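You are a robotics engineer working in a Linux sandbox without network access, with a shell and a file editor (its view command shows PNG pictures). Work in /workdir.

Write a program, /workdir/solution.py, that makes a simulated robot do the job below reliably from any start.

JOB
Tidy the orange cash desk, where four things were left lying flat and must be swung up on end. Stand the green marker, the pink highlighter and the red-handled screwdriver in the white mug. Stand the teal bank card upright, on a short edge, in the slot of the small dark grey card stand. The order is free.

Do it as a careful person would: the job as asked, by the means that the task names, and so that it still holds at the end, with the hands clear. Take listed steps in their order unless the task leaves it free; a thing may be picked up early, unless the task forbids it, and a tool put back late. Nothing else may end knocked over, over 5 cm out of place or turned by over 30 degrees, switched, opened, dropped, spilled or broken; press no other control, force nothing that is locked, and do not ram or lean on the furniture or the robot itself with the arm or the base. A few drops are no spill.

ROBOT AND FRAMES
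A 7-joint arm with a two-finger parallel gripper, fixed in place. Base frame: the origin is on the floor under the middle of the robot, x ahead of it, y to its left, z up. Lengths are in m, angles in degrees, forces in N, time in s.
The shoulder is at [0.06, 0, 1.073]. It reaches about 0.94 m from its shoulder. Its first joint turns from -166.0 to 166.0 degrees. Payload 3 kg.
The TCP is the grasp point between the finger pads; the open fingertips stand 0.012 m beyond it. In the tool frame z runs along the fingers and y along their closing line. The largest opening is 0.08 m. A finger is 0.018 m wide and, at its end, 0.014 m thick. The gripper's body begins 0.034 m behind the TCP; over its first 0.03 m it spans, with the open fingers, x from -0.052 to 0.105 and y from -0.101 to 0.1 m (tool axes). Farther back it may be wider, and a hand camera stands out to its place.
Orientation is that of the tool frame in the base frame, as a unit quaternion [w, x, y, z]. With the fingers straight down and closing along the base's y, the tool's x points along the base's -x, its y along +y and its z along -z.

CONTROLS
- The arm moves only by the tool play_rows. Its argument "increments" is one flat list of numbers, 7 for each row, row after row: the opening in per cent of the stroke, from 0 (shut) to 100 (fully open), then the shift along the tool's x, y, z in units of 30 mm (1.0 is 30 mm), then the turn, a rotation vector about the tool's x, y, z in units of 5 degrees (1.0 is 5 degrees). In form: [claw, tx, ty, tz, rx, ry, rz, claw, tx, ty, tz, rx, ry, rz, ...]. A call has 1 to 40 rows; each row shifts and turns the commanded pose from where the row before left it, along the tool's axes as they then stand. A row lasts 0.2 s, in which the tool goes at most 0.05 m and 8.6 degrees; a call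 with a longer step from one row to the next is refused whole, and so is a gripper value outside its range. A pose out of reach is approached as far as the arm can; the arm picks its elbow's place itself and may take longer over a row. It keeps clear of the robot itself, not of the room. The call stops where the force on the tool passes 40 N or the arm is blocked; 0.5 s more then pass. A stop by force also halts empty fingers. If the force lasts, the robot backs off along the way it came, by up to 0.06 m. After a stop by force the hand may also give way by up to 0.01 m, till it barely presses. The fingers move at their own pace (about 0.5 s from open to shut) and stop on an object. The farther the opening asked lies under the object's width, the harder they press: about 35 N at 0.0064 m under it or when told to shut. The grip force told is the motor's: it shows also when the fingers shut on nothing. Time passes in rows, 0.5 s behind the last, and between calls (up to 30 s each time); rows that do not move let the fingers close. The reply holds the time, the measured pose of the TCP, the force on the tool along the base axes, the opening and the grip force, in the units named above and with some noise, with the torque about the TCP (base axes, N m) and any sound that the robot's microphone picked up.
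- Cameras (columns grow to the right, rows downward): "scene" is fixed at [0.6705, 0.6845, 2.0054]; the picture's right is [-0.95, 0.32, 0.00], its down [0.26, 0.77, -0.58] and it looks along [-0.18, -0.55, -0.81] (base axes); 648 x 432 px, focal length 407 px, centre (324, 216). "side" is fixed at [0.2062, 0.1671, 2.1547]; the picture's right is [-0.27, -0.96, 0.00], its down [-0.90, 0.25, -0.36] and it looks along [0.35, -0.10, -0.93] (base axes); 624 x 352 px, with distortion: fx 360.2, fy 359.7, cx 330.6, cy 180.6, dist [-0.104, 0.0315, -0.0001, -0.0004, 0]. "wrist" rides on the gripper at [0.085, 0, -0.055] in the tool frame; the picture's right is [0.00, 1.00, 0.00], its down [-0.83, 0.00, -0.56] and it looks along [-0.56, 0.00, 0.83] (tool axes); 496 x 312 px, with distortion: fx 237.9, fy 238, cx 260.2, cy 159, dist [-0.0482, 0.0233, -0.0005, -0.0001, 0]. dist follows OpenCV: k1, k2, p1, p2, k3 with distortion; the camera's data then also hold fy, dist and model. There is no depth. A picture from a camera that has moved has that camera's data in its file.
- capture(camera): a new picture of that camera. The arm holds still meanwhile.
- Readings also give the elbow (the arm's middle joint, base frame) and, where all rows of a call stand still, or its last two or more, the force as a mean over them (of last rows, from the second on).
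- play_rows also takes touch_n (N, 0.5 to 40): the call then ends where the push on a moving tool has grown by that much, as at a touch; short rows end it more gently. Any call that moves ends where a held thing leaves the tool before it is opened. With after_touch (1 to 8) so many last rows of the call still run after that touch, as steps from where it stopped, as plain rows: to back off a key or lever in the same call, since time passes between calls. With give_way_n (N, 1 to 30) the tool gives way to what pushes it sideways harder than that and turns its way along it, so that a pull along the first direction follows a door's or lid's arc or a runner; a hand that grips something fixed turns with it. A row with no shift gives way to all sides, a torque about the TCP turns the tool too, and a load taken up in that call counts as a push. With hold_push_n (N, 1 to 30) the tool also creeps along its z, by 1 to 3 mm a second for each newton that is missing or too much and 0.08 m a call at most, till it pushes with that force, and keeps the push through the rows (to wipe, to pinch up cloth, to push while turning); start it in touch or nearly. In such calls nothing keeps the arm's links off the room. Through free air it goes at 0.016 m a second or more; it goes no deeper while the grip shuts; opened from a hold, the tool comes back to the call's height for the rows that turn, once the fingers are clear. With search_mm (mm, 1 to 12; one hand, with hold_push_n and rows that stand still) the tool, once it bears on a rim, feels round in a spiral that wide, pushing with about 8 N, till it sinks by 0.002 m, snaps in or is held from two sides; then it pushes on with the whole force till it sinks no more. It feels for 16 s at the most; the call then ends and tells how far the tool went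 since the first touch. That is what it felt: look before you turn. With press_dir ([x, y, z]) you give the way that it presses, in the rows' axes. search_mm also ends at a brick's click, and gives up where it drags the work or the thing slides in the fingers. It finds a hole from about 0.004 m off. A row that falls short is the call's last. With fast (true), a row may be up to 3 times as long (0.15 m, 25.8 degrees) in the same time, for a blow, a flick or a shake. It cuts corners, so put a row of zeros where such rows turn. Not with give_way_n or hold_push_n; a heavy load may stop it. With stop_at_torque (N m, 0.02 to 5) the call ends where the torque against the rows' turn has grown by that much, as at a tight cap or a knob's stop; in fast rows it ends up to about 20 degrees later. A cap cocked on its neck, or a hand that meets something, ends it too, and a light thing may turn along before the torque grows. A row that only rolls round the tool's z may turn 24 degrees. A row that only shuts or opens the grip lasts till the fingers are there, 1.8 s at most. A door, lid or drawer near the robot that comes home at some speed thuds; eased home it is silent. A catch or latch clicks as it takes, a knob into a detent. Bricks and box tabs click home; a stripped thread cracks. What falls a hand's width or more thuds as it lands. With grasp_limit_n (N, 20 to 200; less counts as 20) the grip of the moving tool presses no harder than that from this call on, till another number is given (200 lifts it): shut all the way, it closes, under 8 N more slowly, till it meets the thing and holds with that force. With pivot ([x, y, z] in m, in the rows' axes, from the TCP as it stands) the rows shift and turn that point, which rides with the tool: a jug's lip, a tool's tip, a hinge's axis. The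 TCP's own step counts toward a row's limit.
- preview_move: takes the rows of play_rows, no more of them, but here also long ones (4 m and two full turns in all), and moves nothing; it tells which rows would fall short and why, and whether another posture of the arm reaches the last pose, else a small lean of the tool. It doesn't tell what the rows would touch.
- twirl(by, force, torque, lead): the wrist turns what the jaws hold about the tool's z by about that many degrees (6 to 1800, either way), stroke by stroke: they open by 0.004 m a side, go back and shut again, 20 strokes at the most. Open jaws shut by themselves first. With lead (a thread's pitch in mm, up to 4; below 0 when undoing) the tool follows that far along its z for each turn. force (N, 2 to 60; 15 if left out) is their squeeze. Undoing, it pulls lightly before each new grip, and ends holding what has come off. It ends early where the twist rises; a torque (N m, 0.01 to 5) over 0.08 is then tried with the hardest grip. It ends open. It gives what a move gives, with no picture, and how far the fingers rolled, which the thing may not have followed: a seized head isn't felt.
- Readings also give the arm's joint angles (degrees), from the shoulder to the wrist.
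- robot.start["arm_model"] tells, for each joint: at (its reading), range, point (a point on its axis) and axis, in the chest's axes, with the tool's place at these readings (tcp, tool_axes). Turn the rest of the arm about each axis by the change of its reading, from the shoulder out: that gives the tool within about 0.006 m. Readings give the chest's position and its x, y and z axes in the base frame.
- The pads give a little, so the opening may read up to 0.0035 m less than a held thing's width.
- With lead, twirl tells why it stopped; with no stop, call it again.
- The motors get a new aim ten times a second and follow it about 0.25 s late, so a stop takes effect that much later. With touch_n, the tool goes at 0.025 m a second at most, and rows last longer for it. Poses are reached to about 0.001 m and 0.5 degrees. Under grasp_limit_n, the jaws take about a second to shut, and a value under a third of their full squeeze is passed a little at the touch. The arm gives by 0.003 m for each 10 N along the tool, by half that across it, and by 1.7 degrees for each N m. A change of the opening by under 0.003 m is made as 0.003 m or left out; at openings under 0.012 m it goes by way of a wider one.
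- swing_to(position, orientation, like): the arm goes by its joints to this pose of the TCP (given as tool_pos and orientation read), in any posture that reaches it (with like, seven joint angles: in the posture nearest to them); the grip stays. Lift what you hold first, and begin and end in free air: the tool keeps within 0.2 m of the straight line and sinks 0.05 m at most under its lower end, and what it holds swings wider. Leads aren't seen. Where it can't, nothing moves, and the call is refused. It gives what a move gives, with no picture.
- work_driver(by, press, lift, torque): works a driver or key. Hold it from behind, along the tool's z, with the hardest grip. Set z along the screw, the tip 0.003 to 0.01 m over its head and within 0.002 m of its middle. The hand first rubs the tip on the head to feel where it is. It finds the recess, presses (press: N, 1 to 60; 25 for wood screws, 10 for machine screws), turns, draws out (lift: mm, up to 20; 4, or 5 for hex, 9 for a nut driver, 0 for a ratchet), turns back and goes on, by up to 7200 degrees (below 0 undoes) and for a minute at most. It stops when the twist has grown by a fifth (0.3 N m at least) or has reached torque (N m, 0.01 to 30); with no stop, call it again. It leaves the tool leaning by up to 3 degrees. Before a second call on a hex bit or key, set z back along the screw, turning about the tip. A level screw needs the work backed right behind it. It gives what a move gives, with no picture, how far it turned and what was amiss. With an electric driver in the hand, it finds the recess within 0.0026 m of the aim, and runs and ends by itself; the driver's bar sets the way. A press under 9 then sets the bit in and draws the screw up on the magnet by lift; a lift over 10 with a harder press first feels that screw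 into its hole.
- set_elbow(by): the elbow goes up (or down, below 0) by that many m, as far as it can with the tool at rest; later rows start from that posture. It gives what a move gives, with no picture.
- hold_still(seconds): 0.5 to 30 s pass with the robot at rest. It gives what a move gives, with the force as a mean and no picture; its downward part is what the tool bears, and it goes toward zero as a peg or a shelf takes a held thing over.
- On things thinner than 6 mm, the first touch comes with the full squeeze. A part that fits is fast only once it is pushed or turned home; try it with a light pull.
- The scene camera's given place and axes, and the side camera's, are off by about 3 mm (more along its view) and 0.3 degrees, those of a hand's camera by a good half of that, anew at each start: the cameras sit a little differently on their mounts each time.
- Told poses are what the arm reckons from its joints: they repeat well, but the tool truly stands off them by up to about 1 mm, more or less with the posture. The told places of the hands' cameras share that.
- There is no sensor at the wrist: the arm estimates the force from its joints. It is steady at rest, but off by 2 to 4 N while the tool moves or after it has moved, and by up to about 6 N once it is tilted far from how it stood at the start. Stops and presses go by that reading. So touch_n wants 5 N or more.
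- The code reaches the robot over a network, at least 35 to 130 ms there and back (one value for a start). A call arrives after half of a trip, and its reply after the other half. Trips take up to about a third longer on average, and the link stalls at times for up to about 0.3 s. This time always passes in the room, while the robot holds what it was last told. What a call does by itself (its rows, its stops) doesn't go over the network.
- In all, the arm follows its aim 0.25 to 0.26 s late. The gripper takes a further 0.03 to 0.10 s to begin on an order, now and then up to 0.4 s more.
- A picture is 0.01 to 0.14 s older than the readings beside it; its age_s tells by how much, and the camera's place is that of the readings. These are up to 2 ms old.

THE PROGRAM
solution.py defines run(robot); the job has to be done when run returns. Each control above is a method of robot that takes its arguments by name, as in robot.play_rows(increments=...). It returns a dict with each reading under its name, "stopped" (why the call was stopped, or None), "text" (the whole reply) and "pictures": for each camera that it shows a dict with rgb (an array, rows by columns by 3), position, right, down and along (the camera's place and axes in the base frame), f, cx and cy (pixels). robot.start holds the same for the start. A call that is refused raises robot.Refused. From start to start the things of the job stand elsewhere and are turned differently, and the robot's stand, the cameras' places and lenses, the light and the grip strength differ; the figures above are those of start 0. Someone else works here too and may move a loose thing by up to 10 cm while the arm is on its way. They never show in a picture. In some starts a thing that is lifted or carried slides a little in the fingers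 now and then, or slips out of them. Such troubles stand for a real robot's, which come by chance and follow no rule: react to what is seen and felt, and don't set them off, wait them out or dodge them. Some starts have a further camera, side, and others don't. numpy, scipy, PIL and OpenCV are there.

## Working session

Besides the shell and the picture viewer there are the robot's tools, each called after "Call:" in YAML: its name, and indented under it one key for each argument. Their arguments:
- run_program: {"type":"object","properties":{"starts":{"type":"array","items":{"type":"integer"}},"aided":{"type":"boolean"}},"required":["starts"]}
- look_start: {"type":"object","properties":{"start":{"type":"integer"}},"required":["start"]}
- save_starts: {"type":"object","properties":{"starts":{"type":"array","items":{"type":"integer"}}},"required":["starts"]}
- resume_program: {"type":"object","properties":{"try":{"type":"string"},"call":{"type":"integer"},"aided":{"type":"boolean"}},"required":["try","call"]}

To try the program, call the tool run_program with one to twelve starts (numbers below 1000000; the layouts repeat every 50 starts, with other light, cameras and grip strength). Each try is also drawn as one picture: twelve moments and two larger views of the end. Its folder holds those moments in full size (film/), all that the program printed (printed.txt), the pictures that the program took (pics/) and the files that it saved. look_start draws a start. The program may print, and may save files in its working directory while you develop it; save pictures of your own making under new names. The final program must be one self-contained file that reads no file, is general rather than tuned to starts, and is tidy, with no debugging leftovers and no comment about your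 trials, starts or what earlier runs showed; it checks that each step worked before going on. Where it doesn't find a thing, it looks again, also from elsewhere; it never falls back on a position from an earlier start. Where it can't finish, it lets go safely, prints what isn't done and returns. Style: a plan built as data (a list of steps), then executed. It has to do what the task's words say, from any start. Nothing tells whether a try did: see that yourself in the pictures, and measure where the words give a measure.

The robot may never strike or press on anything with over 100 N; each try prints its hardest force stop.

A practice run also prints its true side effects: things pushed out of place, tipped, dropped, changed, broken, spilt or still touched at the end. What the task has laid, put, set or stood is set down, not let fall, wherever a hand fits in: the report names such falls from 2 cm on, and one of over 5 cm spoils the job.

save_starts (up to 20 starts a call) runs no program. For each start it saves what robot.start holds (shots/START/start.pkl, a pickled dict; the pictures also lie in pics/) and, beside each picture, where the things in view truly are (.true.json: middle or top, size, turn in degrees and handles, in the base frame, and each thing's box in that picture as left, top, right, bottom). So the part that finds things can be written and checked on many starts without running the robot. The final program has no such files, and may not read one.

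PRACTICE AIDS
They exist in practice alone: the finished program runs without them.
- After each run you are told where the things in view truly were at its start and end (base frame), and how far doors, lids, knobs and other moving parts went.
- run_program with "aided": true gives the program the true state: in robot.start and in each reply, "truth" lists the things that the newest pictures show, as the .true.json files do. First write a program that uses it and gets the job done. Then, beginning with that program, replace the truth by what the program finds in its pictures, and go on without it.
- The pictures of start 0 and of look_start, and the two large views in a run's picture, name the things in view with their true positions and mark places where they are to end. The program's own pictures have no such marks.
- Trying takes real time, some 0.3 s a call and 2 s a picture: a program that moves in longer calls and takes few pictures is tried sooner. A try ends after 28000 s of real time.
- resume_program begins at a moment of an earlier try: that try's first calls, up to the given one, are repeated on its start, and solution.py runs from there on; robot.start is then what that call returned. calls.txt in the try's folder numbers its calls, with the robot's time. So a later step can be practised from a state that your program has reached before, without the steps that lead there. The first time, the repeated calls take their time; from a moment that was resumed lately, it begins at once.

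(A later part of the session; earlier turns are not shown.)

View /workdir/v/a.png

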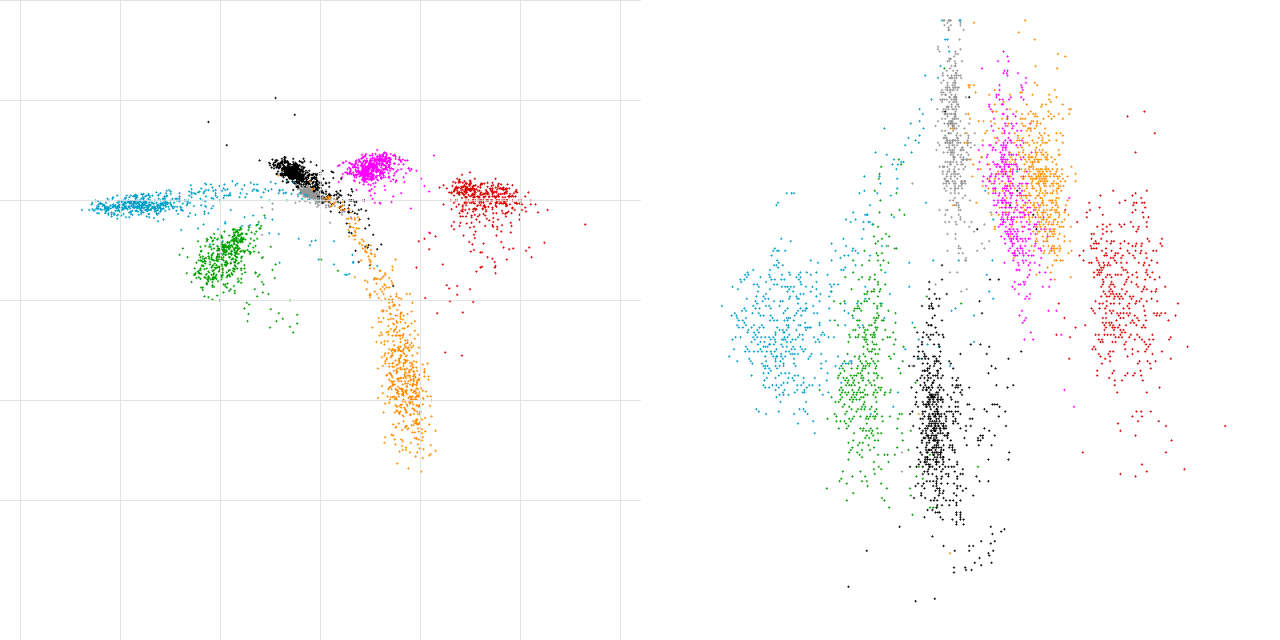

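View /workdir/v/b.png

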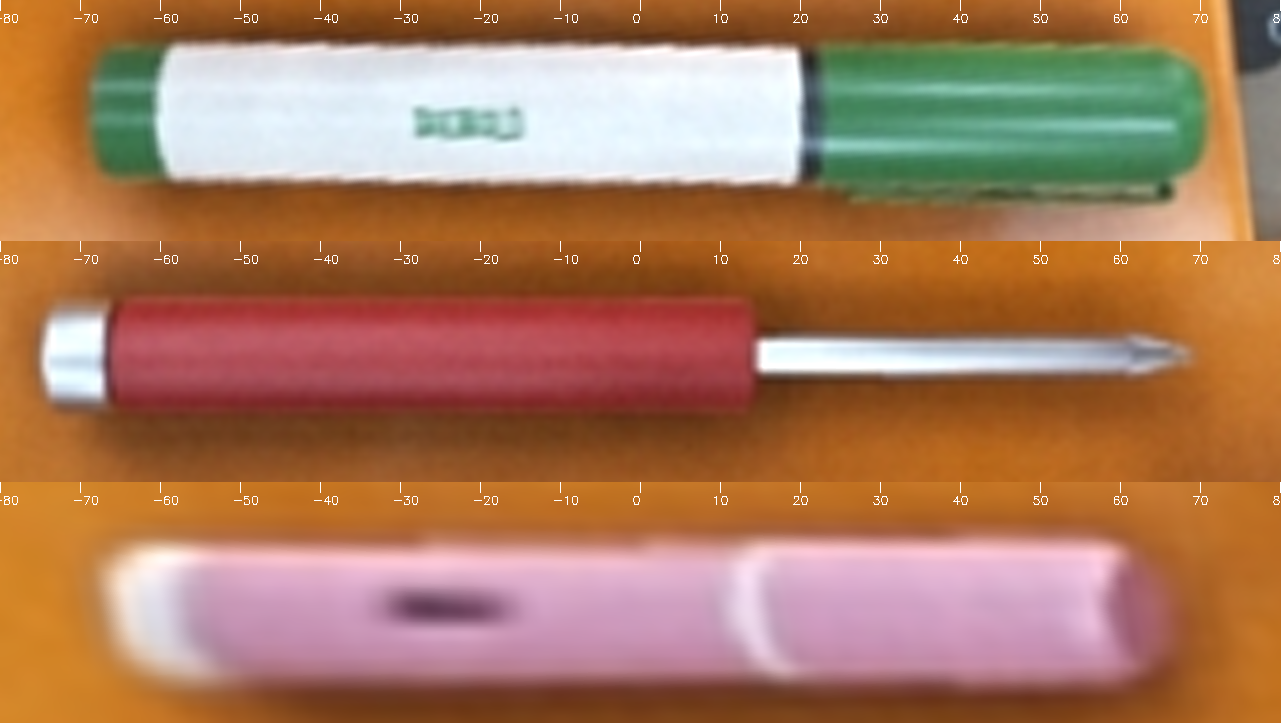

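```bash
cd /workdir && ls && cat src/a_geometry.py src/b_kinematics.py
```

```text
base.py
camlib.py
deskf.py
e1.py
e2.py
e3.py
e4.py
e5.py
e6.py
kin.py
lib.py
mont.py
pics
runs
shots
solution.py
src
start0
summ.py
t_card.py
t_col.py
v
"""Stands two pens and a screwdriver in the mug, and the bank card in the slot of its stand."""
from dataclasses import dataclass
from itertools import product
from typing import Callable, NamedTuple

import cv2
import numpy as np
from scipy import ndimage
from scipy.spatial.transform import Rotation

X, Y, UP = np.eye(3)
RANDOM = np.random.default_rng(0)


class Setback(Exception):
    """A step did not work out; it may be tried again after a fresh look."""


# ---------------------------------------------------------------- geometry

def norm(v):
    return np.linalg.norm(v, axis=-1)


def unit(v):
    v = np.asarray(v, float)
    return v / np.maximum(norm(v), 1e-12)[..., None]


def flat(v):
    return np.asarray(v, float) * [1, 1, 0]


def heading(angle):
    angle = np.asarray(angle, float)
    return np.stack([np.cos(angle), np.sin(angle), 0 * angle], -1)


def bearing(v):
    return np.arctan2(v[..., 1], v[..., 0])


def wrap(angle, period=2 * np.pi):
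    return (angle + period / 2) % period - period / 2


def turn(axis, angle):
    """Rotation matrices about one unit axis, by an angle or an array of angles in radians."""
    cross = np.cross(np.eye(3), axis)
    angle = np.asarray(angle, float)[..., None, None]
    return np.eye(3) + np.sin(angle) * cross + (1 - np.cos(angle)) * (cross @ cross)


def axes_from(z, x):
    """Right-handed axes, as columns, with this z and with x as near to the given one as can be."""
    z = unit(z)
    y = unit(np.cross(z, x))
    return np.stack([np.cross(y, z), y, np.broadcast_to(z, y.shape)], -1)


def grid(*values):
    return np.stack(np.meshgrid(*values, indexing="ij"), -1).reshape(-1, len(values)).astype(float)


class Pose(NamedTuple):
    """A place and axes, or a batch of them."""
    p: np.ndarray
    R: np.ndarray

    def moved(self, shift):
        return Pose(self.p + shift, self.R)

    def place(self, points):
        return self.p[..., None, :] + np.atleast_2d(points) @ np.swapaxes(self.R, -1, -2)

    def local(self, points):
        return (points - self.p) @ self.R

    def pick(self, index):
        return Pose(self.p[index], self.R[index])

    def angle_to(self, other):
        return Rotation.from_matrix(self.R.T @ other.R).magnitude()

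    def towards(self, other, share):
        spin = Rotation.from_matrix(self.R.T @ other.R).as_rotvec()
        return Pose(self.p + share * (other.p - self.p), self.R @ Rotation.from_rotvec(share * spin).as_matrix())


class Block(NamedTuple):
    """A box with rounded edges; with no width and height it is a rod."""
    pose: Pose
    half: tuple
    radius: float = 0.0

    def distance(self, points):
        beyond = np.abs(self.pose.local(points)) - self.half
        return norm(np.maximum(beyond, 0)) + np.minimum(beyond.max(-1), 0) - self.radius


class Drum(NamedTuple):
    """An upright cylinder that reaches down from the middle of its top."""
    top: np.ndarray
    radius: float

    def distance(self, points):
        aside = norm(points[..., :2] - self.top[:2]) - self.radius
        above = points[..., 2] - self.top[2]
        return np.hypot(np.maximum(aside, 0), np.maximum(above, 0)) + np.minimum(np.maximum(aside, above), 0)


def rod(a, b, radius):
    a, b = np.asarray(a, float), np.asarray(b, float)
    across = np.eye(3)[np.argmin(np.abs(b - a))]
    return Block(Pose((a + b) / 2, axes_from(b - a, across)), (0, 0, norm(b - a) / 2), radius)


def gap(solids, points, radii=0.0):
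    """The least distance from each set of balls to any of the solids."""
    least = np.ones(points.shape[:-2])
    for solid in solids:
        least = np.minimum(least, (solid.distance(points) - radii).min(-1))
    return least


# ---------------------------------------------------------------- the robot's shape and reach

STROKE = 0.08
FINGERTIP = 0.012
FINGER_HALF_WIDTH = 0.009
FINGER_THICKNESS = 0.014
CAMERA_AT = np.array([0.085, 0.0, -0.055])
CAMERA_TILT = np.radians(34.1)
MAST = [rod((-0.155, 0.168, 0.7), (-0.135, 0.172, 1.55), 0.03), rod((-0.11, 0.12, 1.58), (-0.11, 0.23, 1.58), 0.07)]


def hand_points(opening):
    """Points on the outline of the fingers, the gripper's body and its camera, in the tool frame."""
    side = opening / 2
    outer = ((0.012, 0.0), (0.012, 0.007), (0.012, 0.014), (0.003, 0.0), (-0.007, 0.0), (0.0, 0.015),
             (-0.011, 0.019), (-0.022, 0.024), (-0.022, 0.008), (-0.032, 0.027))
    fingers = [(x, sign * (side + y), z) for z, y in outer for x in (-0.009, 0.009) for sign in (-1, 1)]
    return np.vstack([
        fingers,
        grid((-0.013, 0.013), np.linspace(-0.09, 0.09, 13), [-0.035]),
        grid((-0.021, 0.021), np.linspace(-0.1, 0.1, 13), [-0.041]),
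        grid((-0.032, 0.032), np.linspace(-0.102, 0.102, 7), (-0.075, -0.125)),
        grid([-0.052], (-0.016, 0, 0.016), (-0.044, -0.078)),
        grid([-0.037], (-0.016, 0, 0.016), [-0.044]),
        CAMERA_AT + grid((-0.015, 0.015), (-0.018, 0, 0.018), (-0.02, 0.013)) @ turn(Y, -CAMERA_TILT).T,
    ])


class Kinematics:
    """Forward and inverse kinematics for batches of postures, in radians."""

    def __init__(self, start):
        model, chest = start["arm_model"], np.array(start["chest position"])
        self.zero = np.radians(model["at"])
        self.low, self.high = np.radians(model["range"]).T + np.radians([[3], [-3]])
        self.points = np.vstack([model["point"], model["tcp"]]) + chest
        self.axes = unit(model["axis"])
        self.tool = Rotation.from_matrix(np.array(model["tool_axes"]).T).as_matrix()
        self.shoulder = self.points[0]
        # The elbow stays bent the usual way, and the hand camera stays off the forearm.
        self.low[3] = np.radians(30)
        self.high[5] = np.radians(140)

    def forward(self, q):
        """The tool's pose, and a point and an axis for each joint."""
        q = np.atleast_2d(q)
        p, R = np.tile(self.shoulder, (len(q), 1)), np.tile(np.eye(3), (len(q), 1, 1))
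        points, axes = [], []
        for i, axis in enumerate(self.axes):
            points.append(p)
            axes.append(R @ axis)
            R = R @ turn(axis, q[:, i] - self.zero[i])
            p = p + R @ (self.points[i + 1] - self.points[i])
        return Pose(p, R @ self.tool), np.stack(points, 1), np.stack(axes, 1)

    def inverse(self, goal, q, rounds=30):
        """Postures near q that give the goal poses, and which of them do."""
        q = np.array(np.atleast_2d(q))
        places, turns = np.broadcast_to(goal.p, (len(q), 3)), np.broadcast_to(goal.R, (len(q), 3, 3))
        reached, busy = np.zeros(len(q), bool), np.arange(len(q))
        for _ in range(rounds):
            if not len(busy):
                break
            tool, points, axes = self.forward(q[busy])
            spin = Rotation.from_matrix(turns[busy] @ tool.R.transpose(0, 2, 1)).as_rotvec()
            error = np.hstack([places[busy] - tool.p, 0.3 * spin])
            slopes = np.concatenate([np.cross(axes, tool.p[:, None] - points), 0.3 * axes], 2)
            normal = slopes.transpose(0, 2, 1) @ slopes + 1e-4 * np.eye(6)
            step = (slopes @ np.linalg.solve(normal, error[..., None]))[..., 0]
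            step *= 0.5 / np.maximum(np.abs(step).max(1, keepdims=True), 0.5)
            q[busy] = np.clip(q[busy] + step, self.low, self.high)
            reached[busy] = norm(error) < 4e-4
            busy = busy[~reached[busy]]
        return q, reached

    def seeds(self, places):
        """Rough elbow-up postures, one for each place, with the wrist turned at random."""
        usual = np.radians([0, 10, 0, 90, 0, 50, -45])
        spread = np.radians([35, 20, 35, 25, 100, 40, 150])
        q = usual + spread * RANDOM.uniform(-1, 1, (len(places), 7))
        q[:, 0] += bearing(places - self.shoulder)
        return np.clip(q, self.low, self.high)

    def strain(self, q):
        """A cost that grows near the joints' limits and with the elbow swung far aside."""
        slack = np.minimum(q - self.low, self.high - q)
        return (np.maximum(0, 1 - slack / 0.35) ** 2).sum(-1) + 0.2 * q[..., 2] ** 2 + 0.05 * q[..., 4] ** 2

    @staticmethod
    def link_balls(points, axes):
        """Balls that cover the links, from the upper arm to the flange; the last seven are the wrist."""
        layout = ((2, 2, -0.17, 0.07), (2, 2, -0.08, 0.07), (3, 3, -0.055, 0.065), (3, 3, 0.055, 0.065),
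                  (4, 4, -0.31, 0.07), (4, 4, -0.23, 0.07), (4, 4, -0.15, 0.07), (4, 4, -0.08, 0.06),
                  (5, 5, 0.0, 0.055), (5, 5, -0.075, 0.055), (5, 5, 0.075, 0.055),
                  (6, 6, -0.135, 0.05), (6, 6, -0.1, 0.05), (6, 6, -0.06, 0.048), (6, 6, -0.02, 0.048))
        centres = np.stack([points[:, at] + shift * axes[:, axis] for at, axis, shift, _ in layout], 1)
        return centres, np.array([ball[3] for ball in layout])

    def link_gap(self, q, solids):
        """How far the links keep from the solids, and the wrist and hand from the robot's own stand."""
        tool, points, axes = self.forward(q)
        centres, radii = self.link_balls(points, axes)
        own = MAST + [rod(self.shoulder - 0.35 * UP, self.shoulder, 0.125)]
        return np.minimum.reduce([gap(solids + MAST, centres, radii), gap(own, centres[:, -7:], radii[-7:]),
                                  gap(own, tool.place(hand_points(STROKE)[::3]))])
```

```bash
cd /workdir && cat camlib.py mont.py summ.py deskf.py base.py && cat solution.py | tail -150
```

```text
import numpy as np, cv2, json
def load(f):
    p=json.load(open(f.replace('.png','.json'))); p['rgb']=cv2.imread(f)[:,:,::-1].copy(); return p
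class Cam:
    def __init__(s,p):
        s.rgb=p['rgb']; s.o=np.array(p['position'],float); s.A=np.array([p['right'],p['down'],p['along']],float)
        s.f=np.array([p['f'],p.get('fy',p['f'])]); s.c=np.array([p['cx'],p['cy']]); s.d=np.array(p.get('dist',np.zeros(5)),float)
    def proj(s,P):
        X=(np.asarray(P,float)-s.o)@s.A.T; x=X[...,0]/X[...,2]; y=X[...,1]/X[...,2]; r=x*x+y*y; k1,k2,p1,p2,k3=s.d
        g=1+k1*r+k2*r*r+k3*r**3
        return np.stack([x*g+2*p1*x*y+p2*(r+2*x*x),y*g+p1*(r+2*y*y)+2*p2*x*y],-1)*s.f+s.c
    def ray(s,uv):
        K=np.array([[s.f[0],0,s.c[0]],[0,s.f[1],s.c[1]],[0,0,1]]); n=cv2.undistortPoints(np.asarray(uv,float).reshape(-1,1,2),K,s.d).reshape(-1,2)
        return np.c_[n,np.ones(len(n))]@s.A
    def hit(s,uv,z):
        d=s.ray(uv); return s.o+d*((z-s.o[2])/d[:,2:])
    def ortho(s,c,half,res,z,u=(1,0,0),v=(0,1,0)):
        a=np.arange(-half[0],half[0]+res/2,res); b=np.arange(-half[1],half[1]+res/2,res)
        P=np.array([c[0],c[1],z])+a[None,:,None]*np.array(u)+b[:,None,None]*np.array(v)
        uv=s.proj(P).astype(np.float32); return cv2.remap(s.rgb,uv[...,0],uv[...,1],cv2.INTER_CUBIC)
import sys,cv2,numpy as np
def mont(files,cols,out,scale=1.0,labels=True):
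    ims=[]
    for f in files:
        im=cv2.imread(f) if isinstance(f,str) else f
        if im is None: continue
        if scale!=1: im=cv2.resize(im,None,fx=scale,fy=scale,interpolation=cv2.INTER_CUBIC if scale>1 else cv2.INTER_AREA)
        if labels and isinstance(f,str): cv2.putText(im,f[-32:],(3,12),0,0.4,(0,255,255),1)
        ims.append(im)
    h=max(i.shape[0] for i in ims); w=max(i.shape[1] for i in ims)
    rows=(len(ims)+cols-1)//cols
    M=np.zeros((rows*h,cols*w,3),np.uint8)
    for k,i in enumerate(ims): M[k//cols*h:k//cols*h+i.shape[0],k%cols*w:k%cols*w+i.shape[1]]=i
    cv2.imwrite(out,M)
if __name__=='__main__':
    mont(sys.argv[4:],int(sys.argv[2]),sys.argv[1],float(sys.argv[3]))
import pickle,json,glob,sys,os
import numpy as np
def truth(i):
    T={}
    for f in glob.glob(f'shots/{i}/pics/*.true.json'):
        for t in json.load(open(f))['things']: T[t['name']]=t
    return T
if __name__=='__main__':
  names=set()
  for i in range(0,50):
    if not os.path.exists(f'shots/{i}'): continue
    s=pickle.load(open(f'shots/{i}/start.pkl','rb'))
    T=truth(i)
    names|=set(T)
    w=T['payment card stand first well']
    a=np.radians(w['yaw']+90); R=np.array([[np.cos(a),np.sin(a)],[-np.sin(a),np.cos(a)]])
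    o=np.array(w['top'][:2])
    f=lambda n: ((R@(np.array(T[n]['centre'][:2])-o)).round(3).tolist(), (T[n]['yaw']-w['yaw']-90+180)%360-180) if n in T else None
    print(i,len(s['pictures']),s['chest position'][2],'well',w['top'],w['yaw'],'shoulder',(R@(np.array([.06,0])-o)).round(2),'card',f('bank card'),'scr',f('cross screwdriver'),'mk',f('marker pen'),'hl',f('highlighter'),'mug',f('mug'))
  print(names)
  for i in range(40):
    for n,t in truth(i).items():
        if n in names and 'key' not in n: print(t); names.discard(n)
from camlib import *; from summ import truth
def deskframe(i):
    w=truth(i)['payment card stand first well']; a=np.radians(w['yaw']+90)
    return np.array([*w['top'][:2],0]),np.array([np.cos(a),np.sin(a),0]),np.array([-np.sin(a),np.cos(a),0])
import numpy as np, cv2, pickle, time
from scipy.spatial.transform import Rotation as Rot
def unit(v):
    v=np.asarray(v,float); return v/np.linalg.norm(v)
def rot(axis,deg): return Rot.from_rotvec(unit(axis)*np.radians(deg)).as_matrix()
def frame(z,x):
    z=unit(z); x=unit(np.asarray(x,float)-z*np.dot(x,z)); return np.column_stack([x,np.cross(z,x),z])
class Arm:
    verbose=False
    def __init__(s,robot):
        s.r=robot; s.claw=100; s.log=[]; s.take(robot.start); s.cp,s.cR=s.p,s.R
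    def take(s,rep):
        s.rep=rep; s.p=np.array(rep['tool_pos']); s.R=Rot.from_quat(rep['orientation'],scalar_first=True).as_matrix(); s.q=np.array(rep['joint angles']); s.log.append(rep); return rep
    def rows(s,p0,R0,p,R,step=0.04,turn=7.5,claw=None):
        rv=Rot.from_matrix(R0.T@R).as_rotvec(); n=max(1,int(np.ceil(max(np.linalg.norm(p-p0)/step,np.degrees(np.linalg.norm(rv))/turn))))
        out=[]
        for k in range(n):
            Rk=R0@Rot.from_rotvec(rv*k/n).as_matrix()
            out.append([s.claw,*(Rk.T@(p-p0)/n/0.03),*(np.degrees(rv)/n/5)])
        return out
    def go(s,p,R=None,step=0.04,turn=7.5,claw=None,**kw):
        if claw is not None: s.claw=claw
        R=s.cR if R is None else R; p=np.array(p,float)
        rows=s.rows(s.cp,s.cR,p,R,step,turn)
        for i in range(0,len(rows),40):
            rep=s.take(s.r.play_rows(increments=[float(x) for r in rows[i:i+40] for x in r],**kw))
            if rep['stopped']: break
        s.cp,s.cR=(s.p,s.R) if rep['stopped'] or np.linalg.norm(s.p-p)>0.008 else (p,R)
        s.verbose and print('go',p.round(4),'err mm',((s.p-p)*1000).round(1),'deg',np.degrees(Rot.from_matrix(R.T@s.R).as_rotvec()).round(2),'F',rep['wrist_force'],'w',rep['gripper_width'],'q',s.q,'t',rep['time_s'],(rep['stopped'] or '')[:70])
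        return rep
    def swing(s,p,R,like=None):
        kw={} if like is None else dict(like=[float(x) for x in like])
        rep=s.take(s.r.swing_to(position=[float(x) for x in p],orientation=[float(x) for x in Rot.from_matrix(R).as_quat(scalar_first=True)],**kw))
        s.cp,s.cR=np.array(p),R
        s.verbose and print('swing',np.round(p,4),'err mm',((s.p-p)*1000).round(1),'deg',np.degrees(Rot.from_matrix(R.T@s.R).as_rotvec()).round(2),'F',rep['wrist_force'],'q',s.q,'t',rep['time_s'],(rep['stopped'] or '')[:70])
        return rep
    def grip(s,claw,n=1,**kw):
        s.claw=claw; rep=s.take(s.r.play_rows(increments=[claw,0,0,0,0,0,0]*n,**kw)); s.verbose and print('grip',claw,rep['gripper_width'],rep['grasp_force'],rep['wrist_force'],rep['tool_pos'],rep['stopped']); return rep
    def cap(s,c='wrist'):
        rep=s.r.capture(camera=c); s.log.append(rep); return rep


def gap(solids, points, radii=0.0):
    """The least distance from each set of balls to any of the solids."""
    least = np.ones(points.shape[:-2])
    for solid in solids:
        least = np.minimum(least, (solid.distance(points) - radii).min(-1))
    return least


# ---------------------------------------------------------------- the robot's shape and reach

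STROKE = 0.08
FINGERTIP = 0.012
FINGER_HALF_WIDTH = 0.009
FINGER_THICKNESS = 0.014
CAMERA_AT = np.array([0.085, 0.0, -0.055])
CAMERA_TILT = np.radians(34.1)
MAST = [rod((-0.155, 0.168, 0.7), (-0.135, 0.172, 1.55), 0.03), rod((-0.11, 0.12, 1.58), (-0.11, 0.23, 1.58), 0.07)]


def hand_points(opening):
    """Points on the outline of the fingers, the gripper's body and its camera, in the tool frame."""
    side = opening / 2
    outer = ((0.012, 0.0), (0.012, 0.007), (0.012, 0.014), (0.003, 0.0), (-0.007, 0.0), (0.0, 0.015),
             (-0.011, 0.019), (-0.022, 0.024), (-0.022, 0.008), (-0.032, 0.027))
    fingers = [(x, sign * (side + y), z) for z, y in outer for x in (-0.009, 0.009) for sign in (-1, 1)]
    return np.vstack([
        fingers,
        grid((-0.013, 0.013), np.linspace(-0.09, 0.09, 13), [-0.035]),
        grid((-0.021, 0.021), np.linspace(-0.1, 0.1, 13), [-0.041]),
        grid((-0.032, 0.032), np.linspace(-0.102, 0.102, 7), (-0.075, -0.125)),
        grid([-0.052], (-0.016, 0, 0.016), (-0.044, -0.078)),
        grid([-0.037], (-0.016, 0, 0.016), [-0.044]),
        CAMERA_AT + grid((-0.015, 0.015), (-0.018, 0, 0.018), (-0.02, 0.013)) @ turn(Y, -CAMERA_TILT).T,
    ])


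class Kinematics:
    """Forward and inverse kinematics for batches of postures, in radians."""

    def __init__(self, start):
        model, chest = start["arm_model"], np.array(start["chest position"])
        self.zero = np.radians(model["at"])
        self.low, self.high = np.radians(model["range"]).T + np.radians([[3], [-3]])
        self.points = np.vstack([model["point"], model["tcp"]]) + chest
        self.axes = unit(model["axis"])
        self.tool = Rotation.from_matrix(np.array(model["tool_axes"]).T).as_matrix()
        self.shoulder = self.points[0]
        # The elbow stays bent the usual way, and the hand camera stays off the forearm.
        self.low[3] = np.radians(30)
        self.high[5] = np.radians(140)

    def forward(self, q):
        """The tool's pose, and a point and an axis for each joint."""
        q = np.atleast_2d(q)
        p, R = np.tile(self.shoulder, (len(q), 1)), np.tile(np.eye(3), (len(q), 1, 1))
        points, axes = [], []
        for i, axis in enumerate(self.axes):
            points.append(p)
            axes.append(R @ axis)
            R = R @ turn(axis, q[:, i] - self.zero[i])
            p = p + R @ (self.points[i + 1] - self.points[i])
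        return Pose(p, R @ self.tool), np.stack(points, 1), np.stack(axes, 1)

    def inverse(self, goal, q, rounds=30):
        """Postures near q that give the goal poses, and which of them do."""
        q = np.array(np.atleast_2d(q))
        places, turns = np.broadcast_to(goal.p, (len(q), 3)), np.broadcast_to(goal.R, (len(q), 3, 3))
        reached, busy = np.zeros(len(q), bool), np.arange(len(q))
        for _ in range(rounds):
            if not len(busy):
                break
            tool, points, axes = self.forward(q[busy])
            spin = Rotation.from_matrix(turns[busy] @ tool.R.transpose(0, 2, 1)).as_rotvec()
            error = np.hstack([places[busy] - tool.p, 0.3 * spin])
            slopes = np.concatenate([np.cross(axes, tool.p[:, None] - points), 0.3 * axes], 2)
            normal = slopes.transpose(0, 2, 1) @ slopes + 1e-4 * np.eye(6)
            step = (slopes @ np.linalg.solve(normal, error[..., None]))[..., 0]
            step *= 0.5 / np.maximum(np.abs(step).max(1, keepdims=True), 0.5)
            q[busy] = np.clip(q[busy] + step, self.low, self.high)
            reached[busy] = norm(error) < 4e-4
            busy = busy[~reached[busy]]
        return q, reached

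    def seeds(self, places):
        """Rough elbow-up postures, one for each place, with the wrist turned at random."""
        usual = np.radians([0, 10, 0, 90, 0, 50, -45])
        spread = np.radians([35, 20, 35, 25, 100, 40, 150])
        q = usual + spread * RANDOM.uniform(-1, 1, (len(places), 7))
        q[:, 0] += bearing(places - self.shoulder)
        return np.clip(q, self.low, self.high)

    def strain(self, q):
        """A cost that grows near the joints' limits and with the elbow swung far aside."""
        slack = np.minimum(q - self.low, self.high - q)
        return (np.maximum(0, 1 - slack / 0.35) ** 2).sum(-1) + 0.2 * q[..., 2] ** 2 + 0.05 * q[..., 4] ** 2

    @staticmethod
    def link_balls(points, axes):
        """Balls that cover the links, from the upper arm to the flange; the last seven are the wrist."""
        layout = ((2, 2, -0.17, 0.07), (2, 2, -0.08, 0.07), (3, 3, -0.055, 0.065), (3, 3, 0.055, 0.065),
                  (4, 4, -0.31, 0.07), (4, 4, -0.23, 0.07), (4, 4, -0.15, 0.07), (4, 4, -0.08, 0.06),
                  (5, 5, 0.0, 0.055), (5, 5, -0.075, 0.055), (5, 5, 0.075, 0.055),
                  (6, 6, -0.135, 0.05), (6, 6, -0.1, 0.05), (6, 6, -0.06, 0.048), (6, 6, -0.02, 0.048))
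        centres = np.stack([points[:, at] + shift * axes[:, axis] for at, axis, shift, _ in layout], 1)
        return centres, np.array([ball[3] for ball in layout])

    def link_gap(self, q, solids):
        """How far the links keep from the solids, and the wrist and hand from the robot's own stand."""
        tool, points, axes = self.forward(q)
        centres, radii = self.link_balls(points, axes)
        own = MAST + [rod(self.shoulder - 0.35 * UP, self.shoulder, 0.125)]
        return np.minimum.reduce([gap(solids + MAST, centres, radii), gap(own, centres[:, -7:], radii[-7:]),
                                  gap(own, tool.place(hand_points(STROKE)[::3]))])


def run(robot):
    import sys; sys.stdout=open('out.txt','w',buffering=1)
    np.set_printoptions(suppress=True,linewidth=200)
    A=Arm(robot); A.verbose=True; K=Kinematics(robot.start)
    def tr(rep,n='bank card'):
        for t in rep['truth']:
            if t['name']==n: return t
    def swing(P):
        q,ok=K.inverse(P,K.seeds(np.tile(P.p,(100,1))),50); q=q[ok]; c=K.strain(q)+0.03*((q-np.radians(A.q))**2).sum(1); A.swing(P.p,P.R,np.degrees(q[c.argmin()]))
    c=np.array(tr(robot.start)['centre']); u=X; v=Y; c0=c.copy()
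    D=axes_from(-UP,-u)
    A.grip(17); swing(Pose(c+0.012*u+0.1*UP,D)); A.go(c+0.012*u+0.03*UP,D); c=np.array(tr(A.cap('side'))['centre'])
    for tilt in (20,):
      t=np.radians(tilt); D=axes_from(-UP*np.cos(t)+u*np.sin(t),-u); h=0.012*np.cos(t)+0.009*abs(np.sin(t))
      p=c+0.012*u; A.go(p+0.03*UP,D); A.go(p+(h+0.005)*UP); A.go(p+(h-0.005)*UP,step=0.001,touch_n=5); z=A.p[2]; print('tilt',tilt,'touch',z); A.go(A.cp+0.005*UP)
      for depth,step in ((0.003,0.002),):
        out=[]
        for goal in (c0+[0.02,0.03,0],c0-0.03*u,c0-0.04*u):
            p=c+0.012*u; g=goal+0.012*u
            A.go([*p[:2],z+0.003]); f0=np.array(A.rep['wrist_force']); A.go([*p[:2],z-depth],step=0.001); f1=np.array(A.rep['wrist_force'])
            r=A.go([*g[:2],z-depth],step=step); f=np.array(r['wrist_force']); A.go(A.cp+0.008*UP,step=0.003); c1=np.array(tr(A.rep)['centre']); T=tr(A.cap()); c=np.array(T['centre'])
            out.append(f"Fz {f1[2]-f0[2]:.1f} F {(f-f0).round(1)} miss {((c-goal)[:2]*1000).round()} yaw {T['yaw']} {'STOP' if r['stopped'] else ''}{'' if norm(c1-c)<.002 else '*'}")
        print(depth,step,' | '.join(out))

    for r in A.log:
        for l in r['text'].split('\n'):
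            if l.split(':')[0] not in ('time_s','tool_pos','orientation','wrist_force','moment','gripper_width','grasp_force','joint angles','elbow','chest position','chest axes',"joints allow a turn about the tool's z of",'taken'): print(r.get('time_s'),l)
    D=axes_from(-UP,-u); A.go(A.cp+0.01*UP,D)
    for n,step in ((4,0.003),(4,0.006),(6,0.003)):
        for goal in (c0+[0.02,0.03,0],c0-0.03*u):
            p=c+0.012*u; g=goal+0.012*u
            A.go([*p[:2],1.13]); A.cp=A.p.copy(); A.go([*p[:2],1.124]); r=A.grip(17,4,hold_push_n=n); print(r['text'].split('\n')[-1]); r=A.go([*g[:2],1.124],step=step,hold_push_n=n); print(r['text'].split('\n')[-1])
            A.go(A.cp+0.008*UP,step=0.003); c=np.array(tr(A.cap())['centre']); print('HOLD',n,step,c-goal)
```

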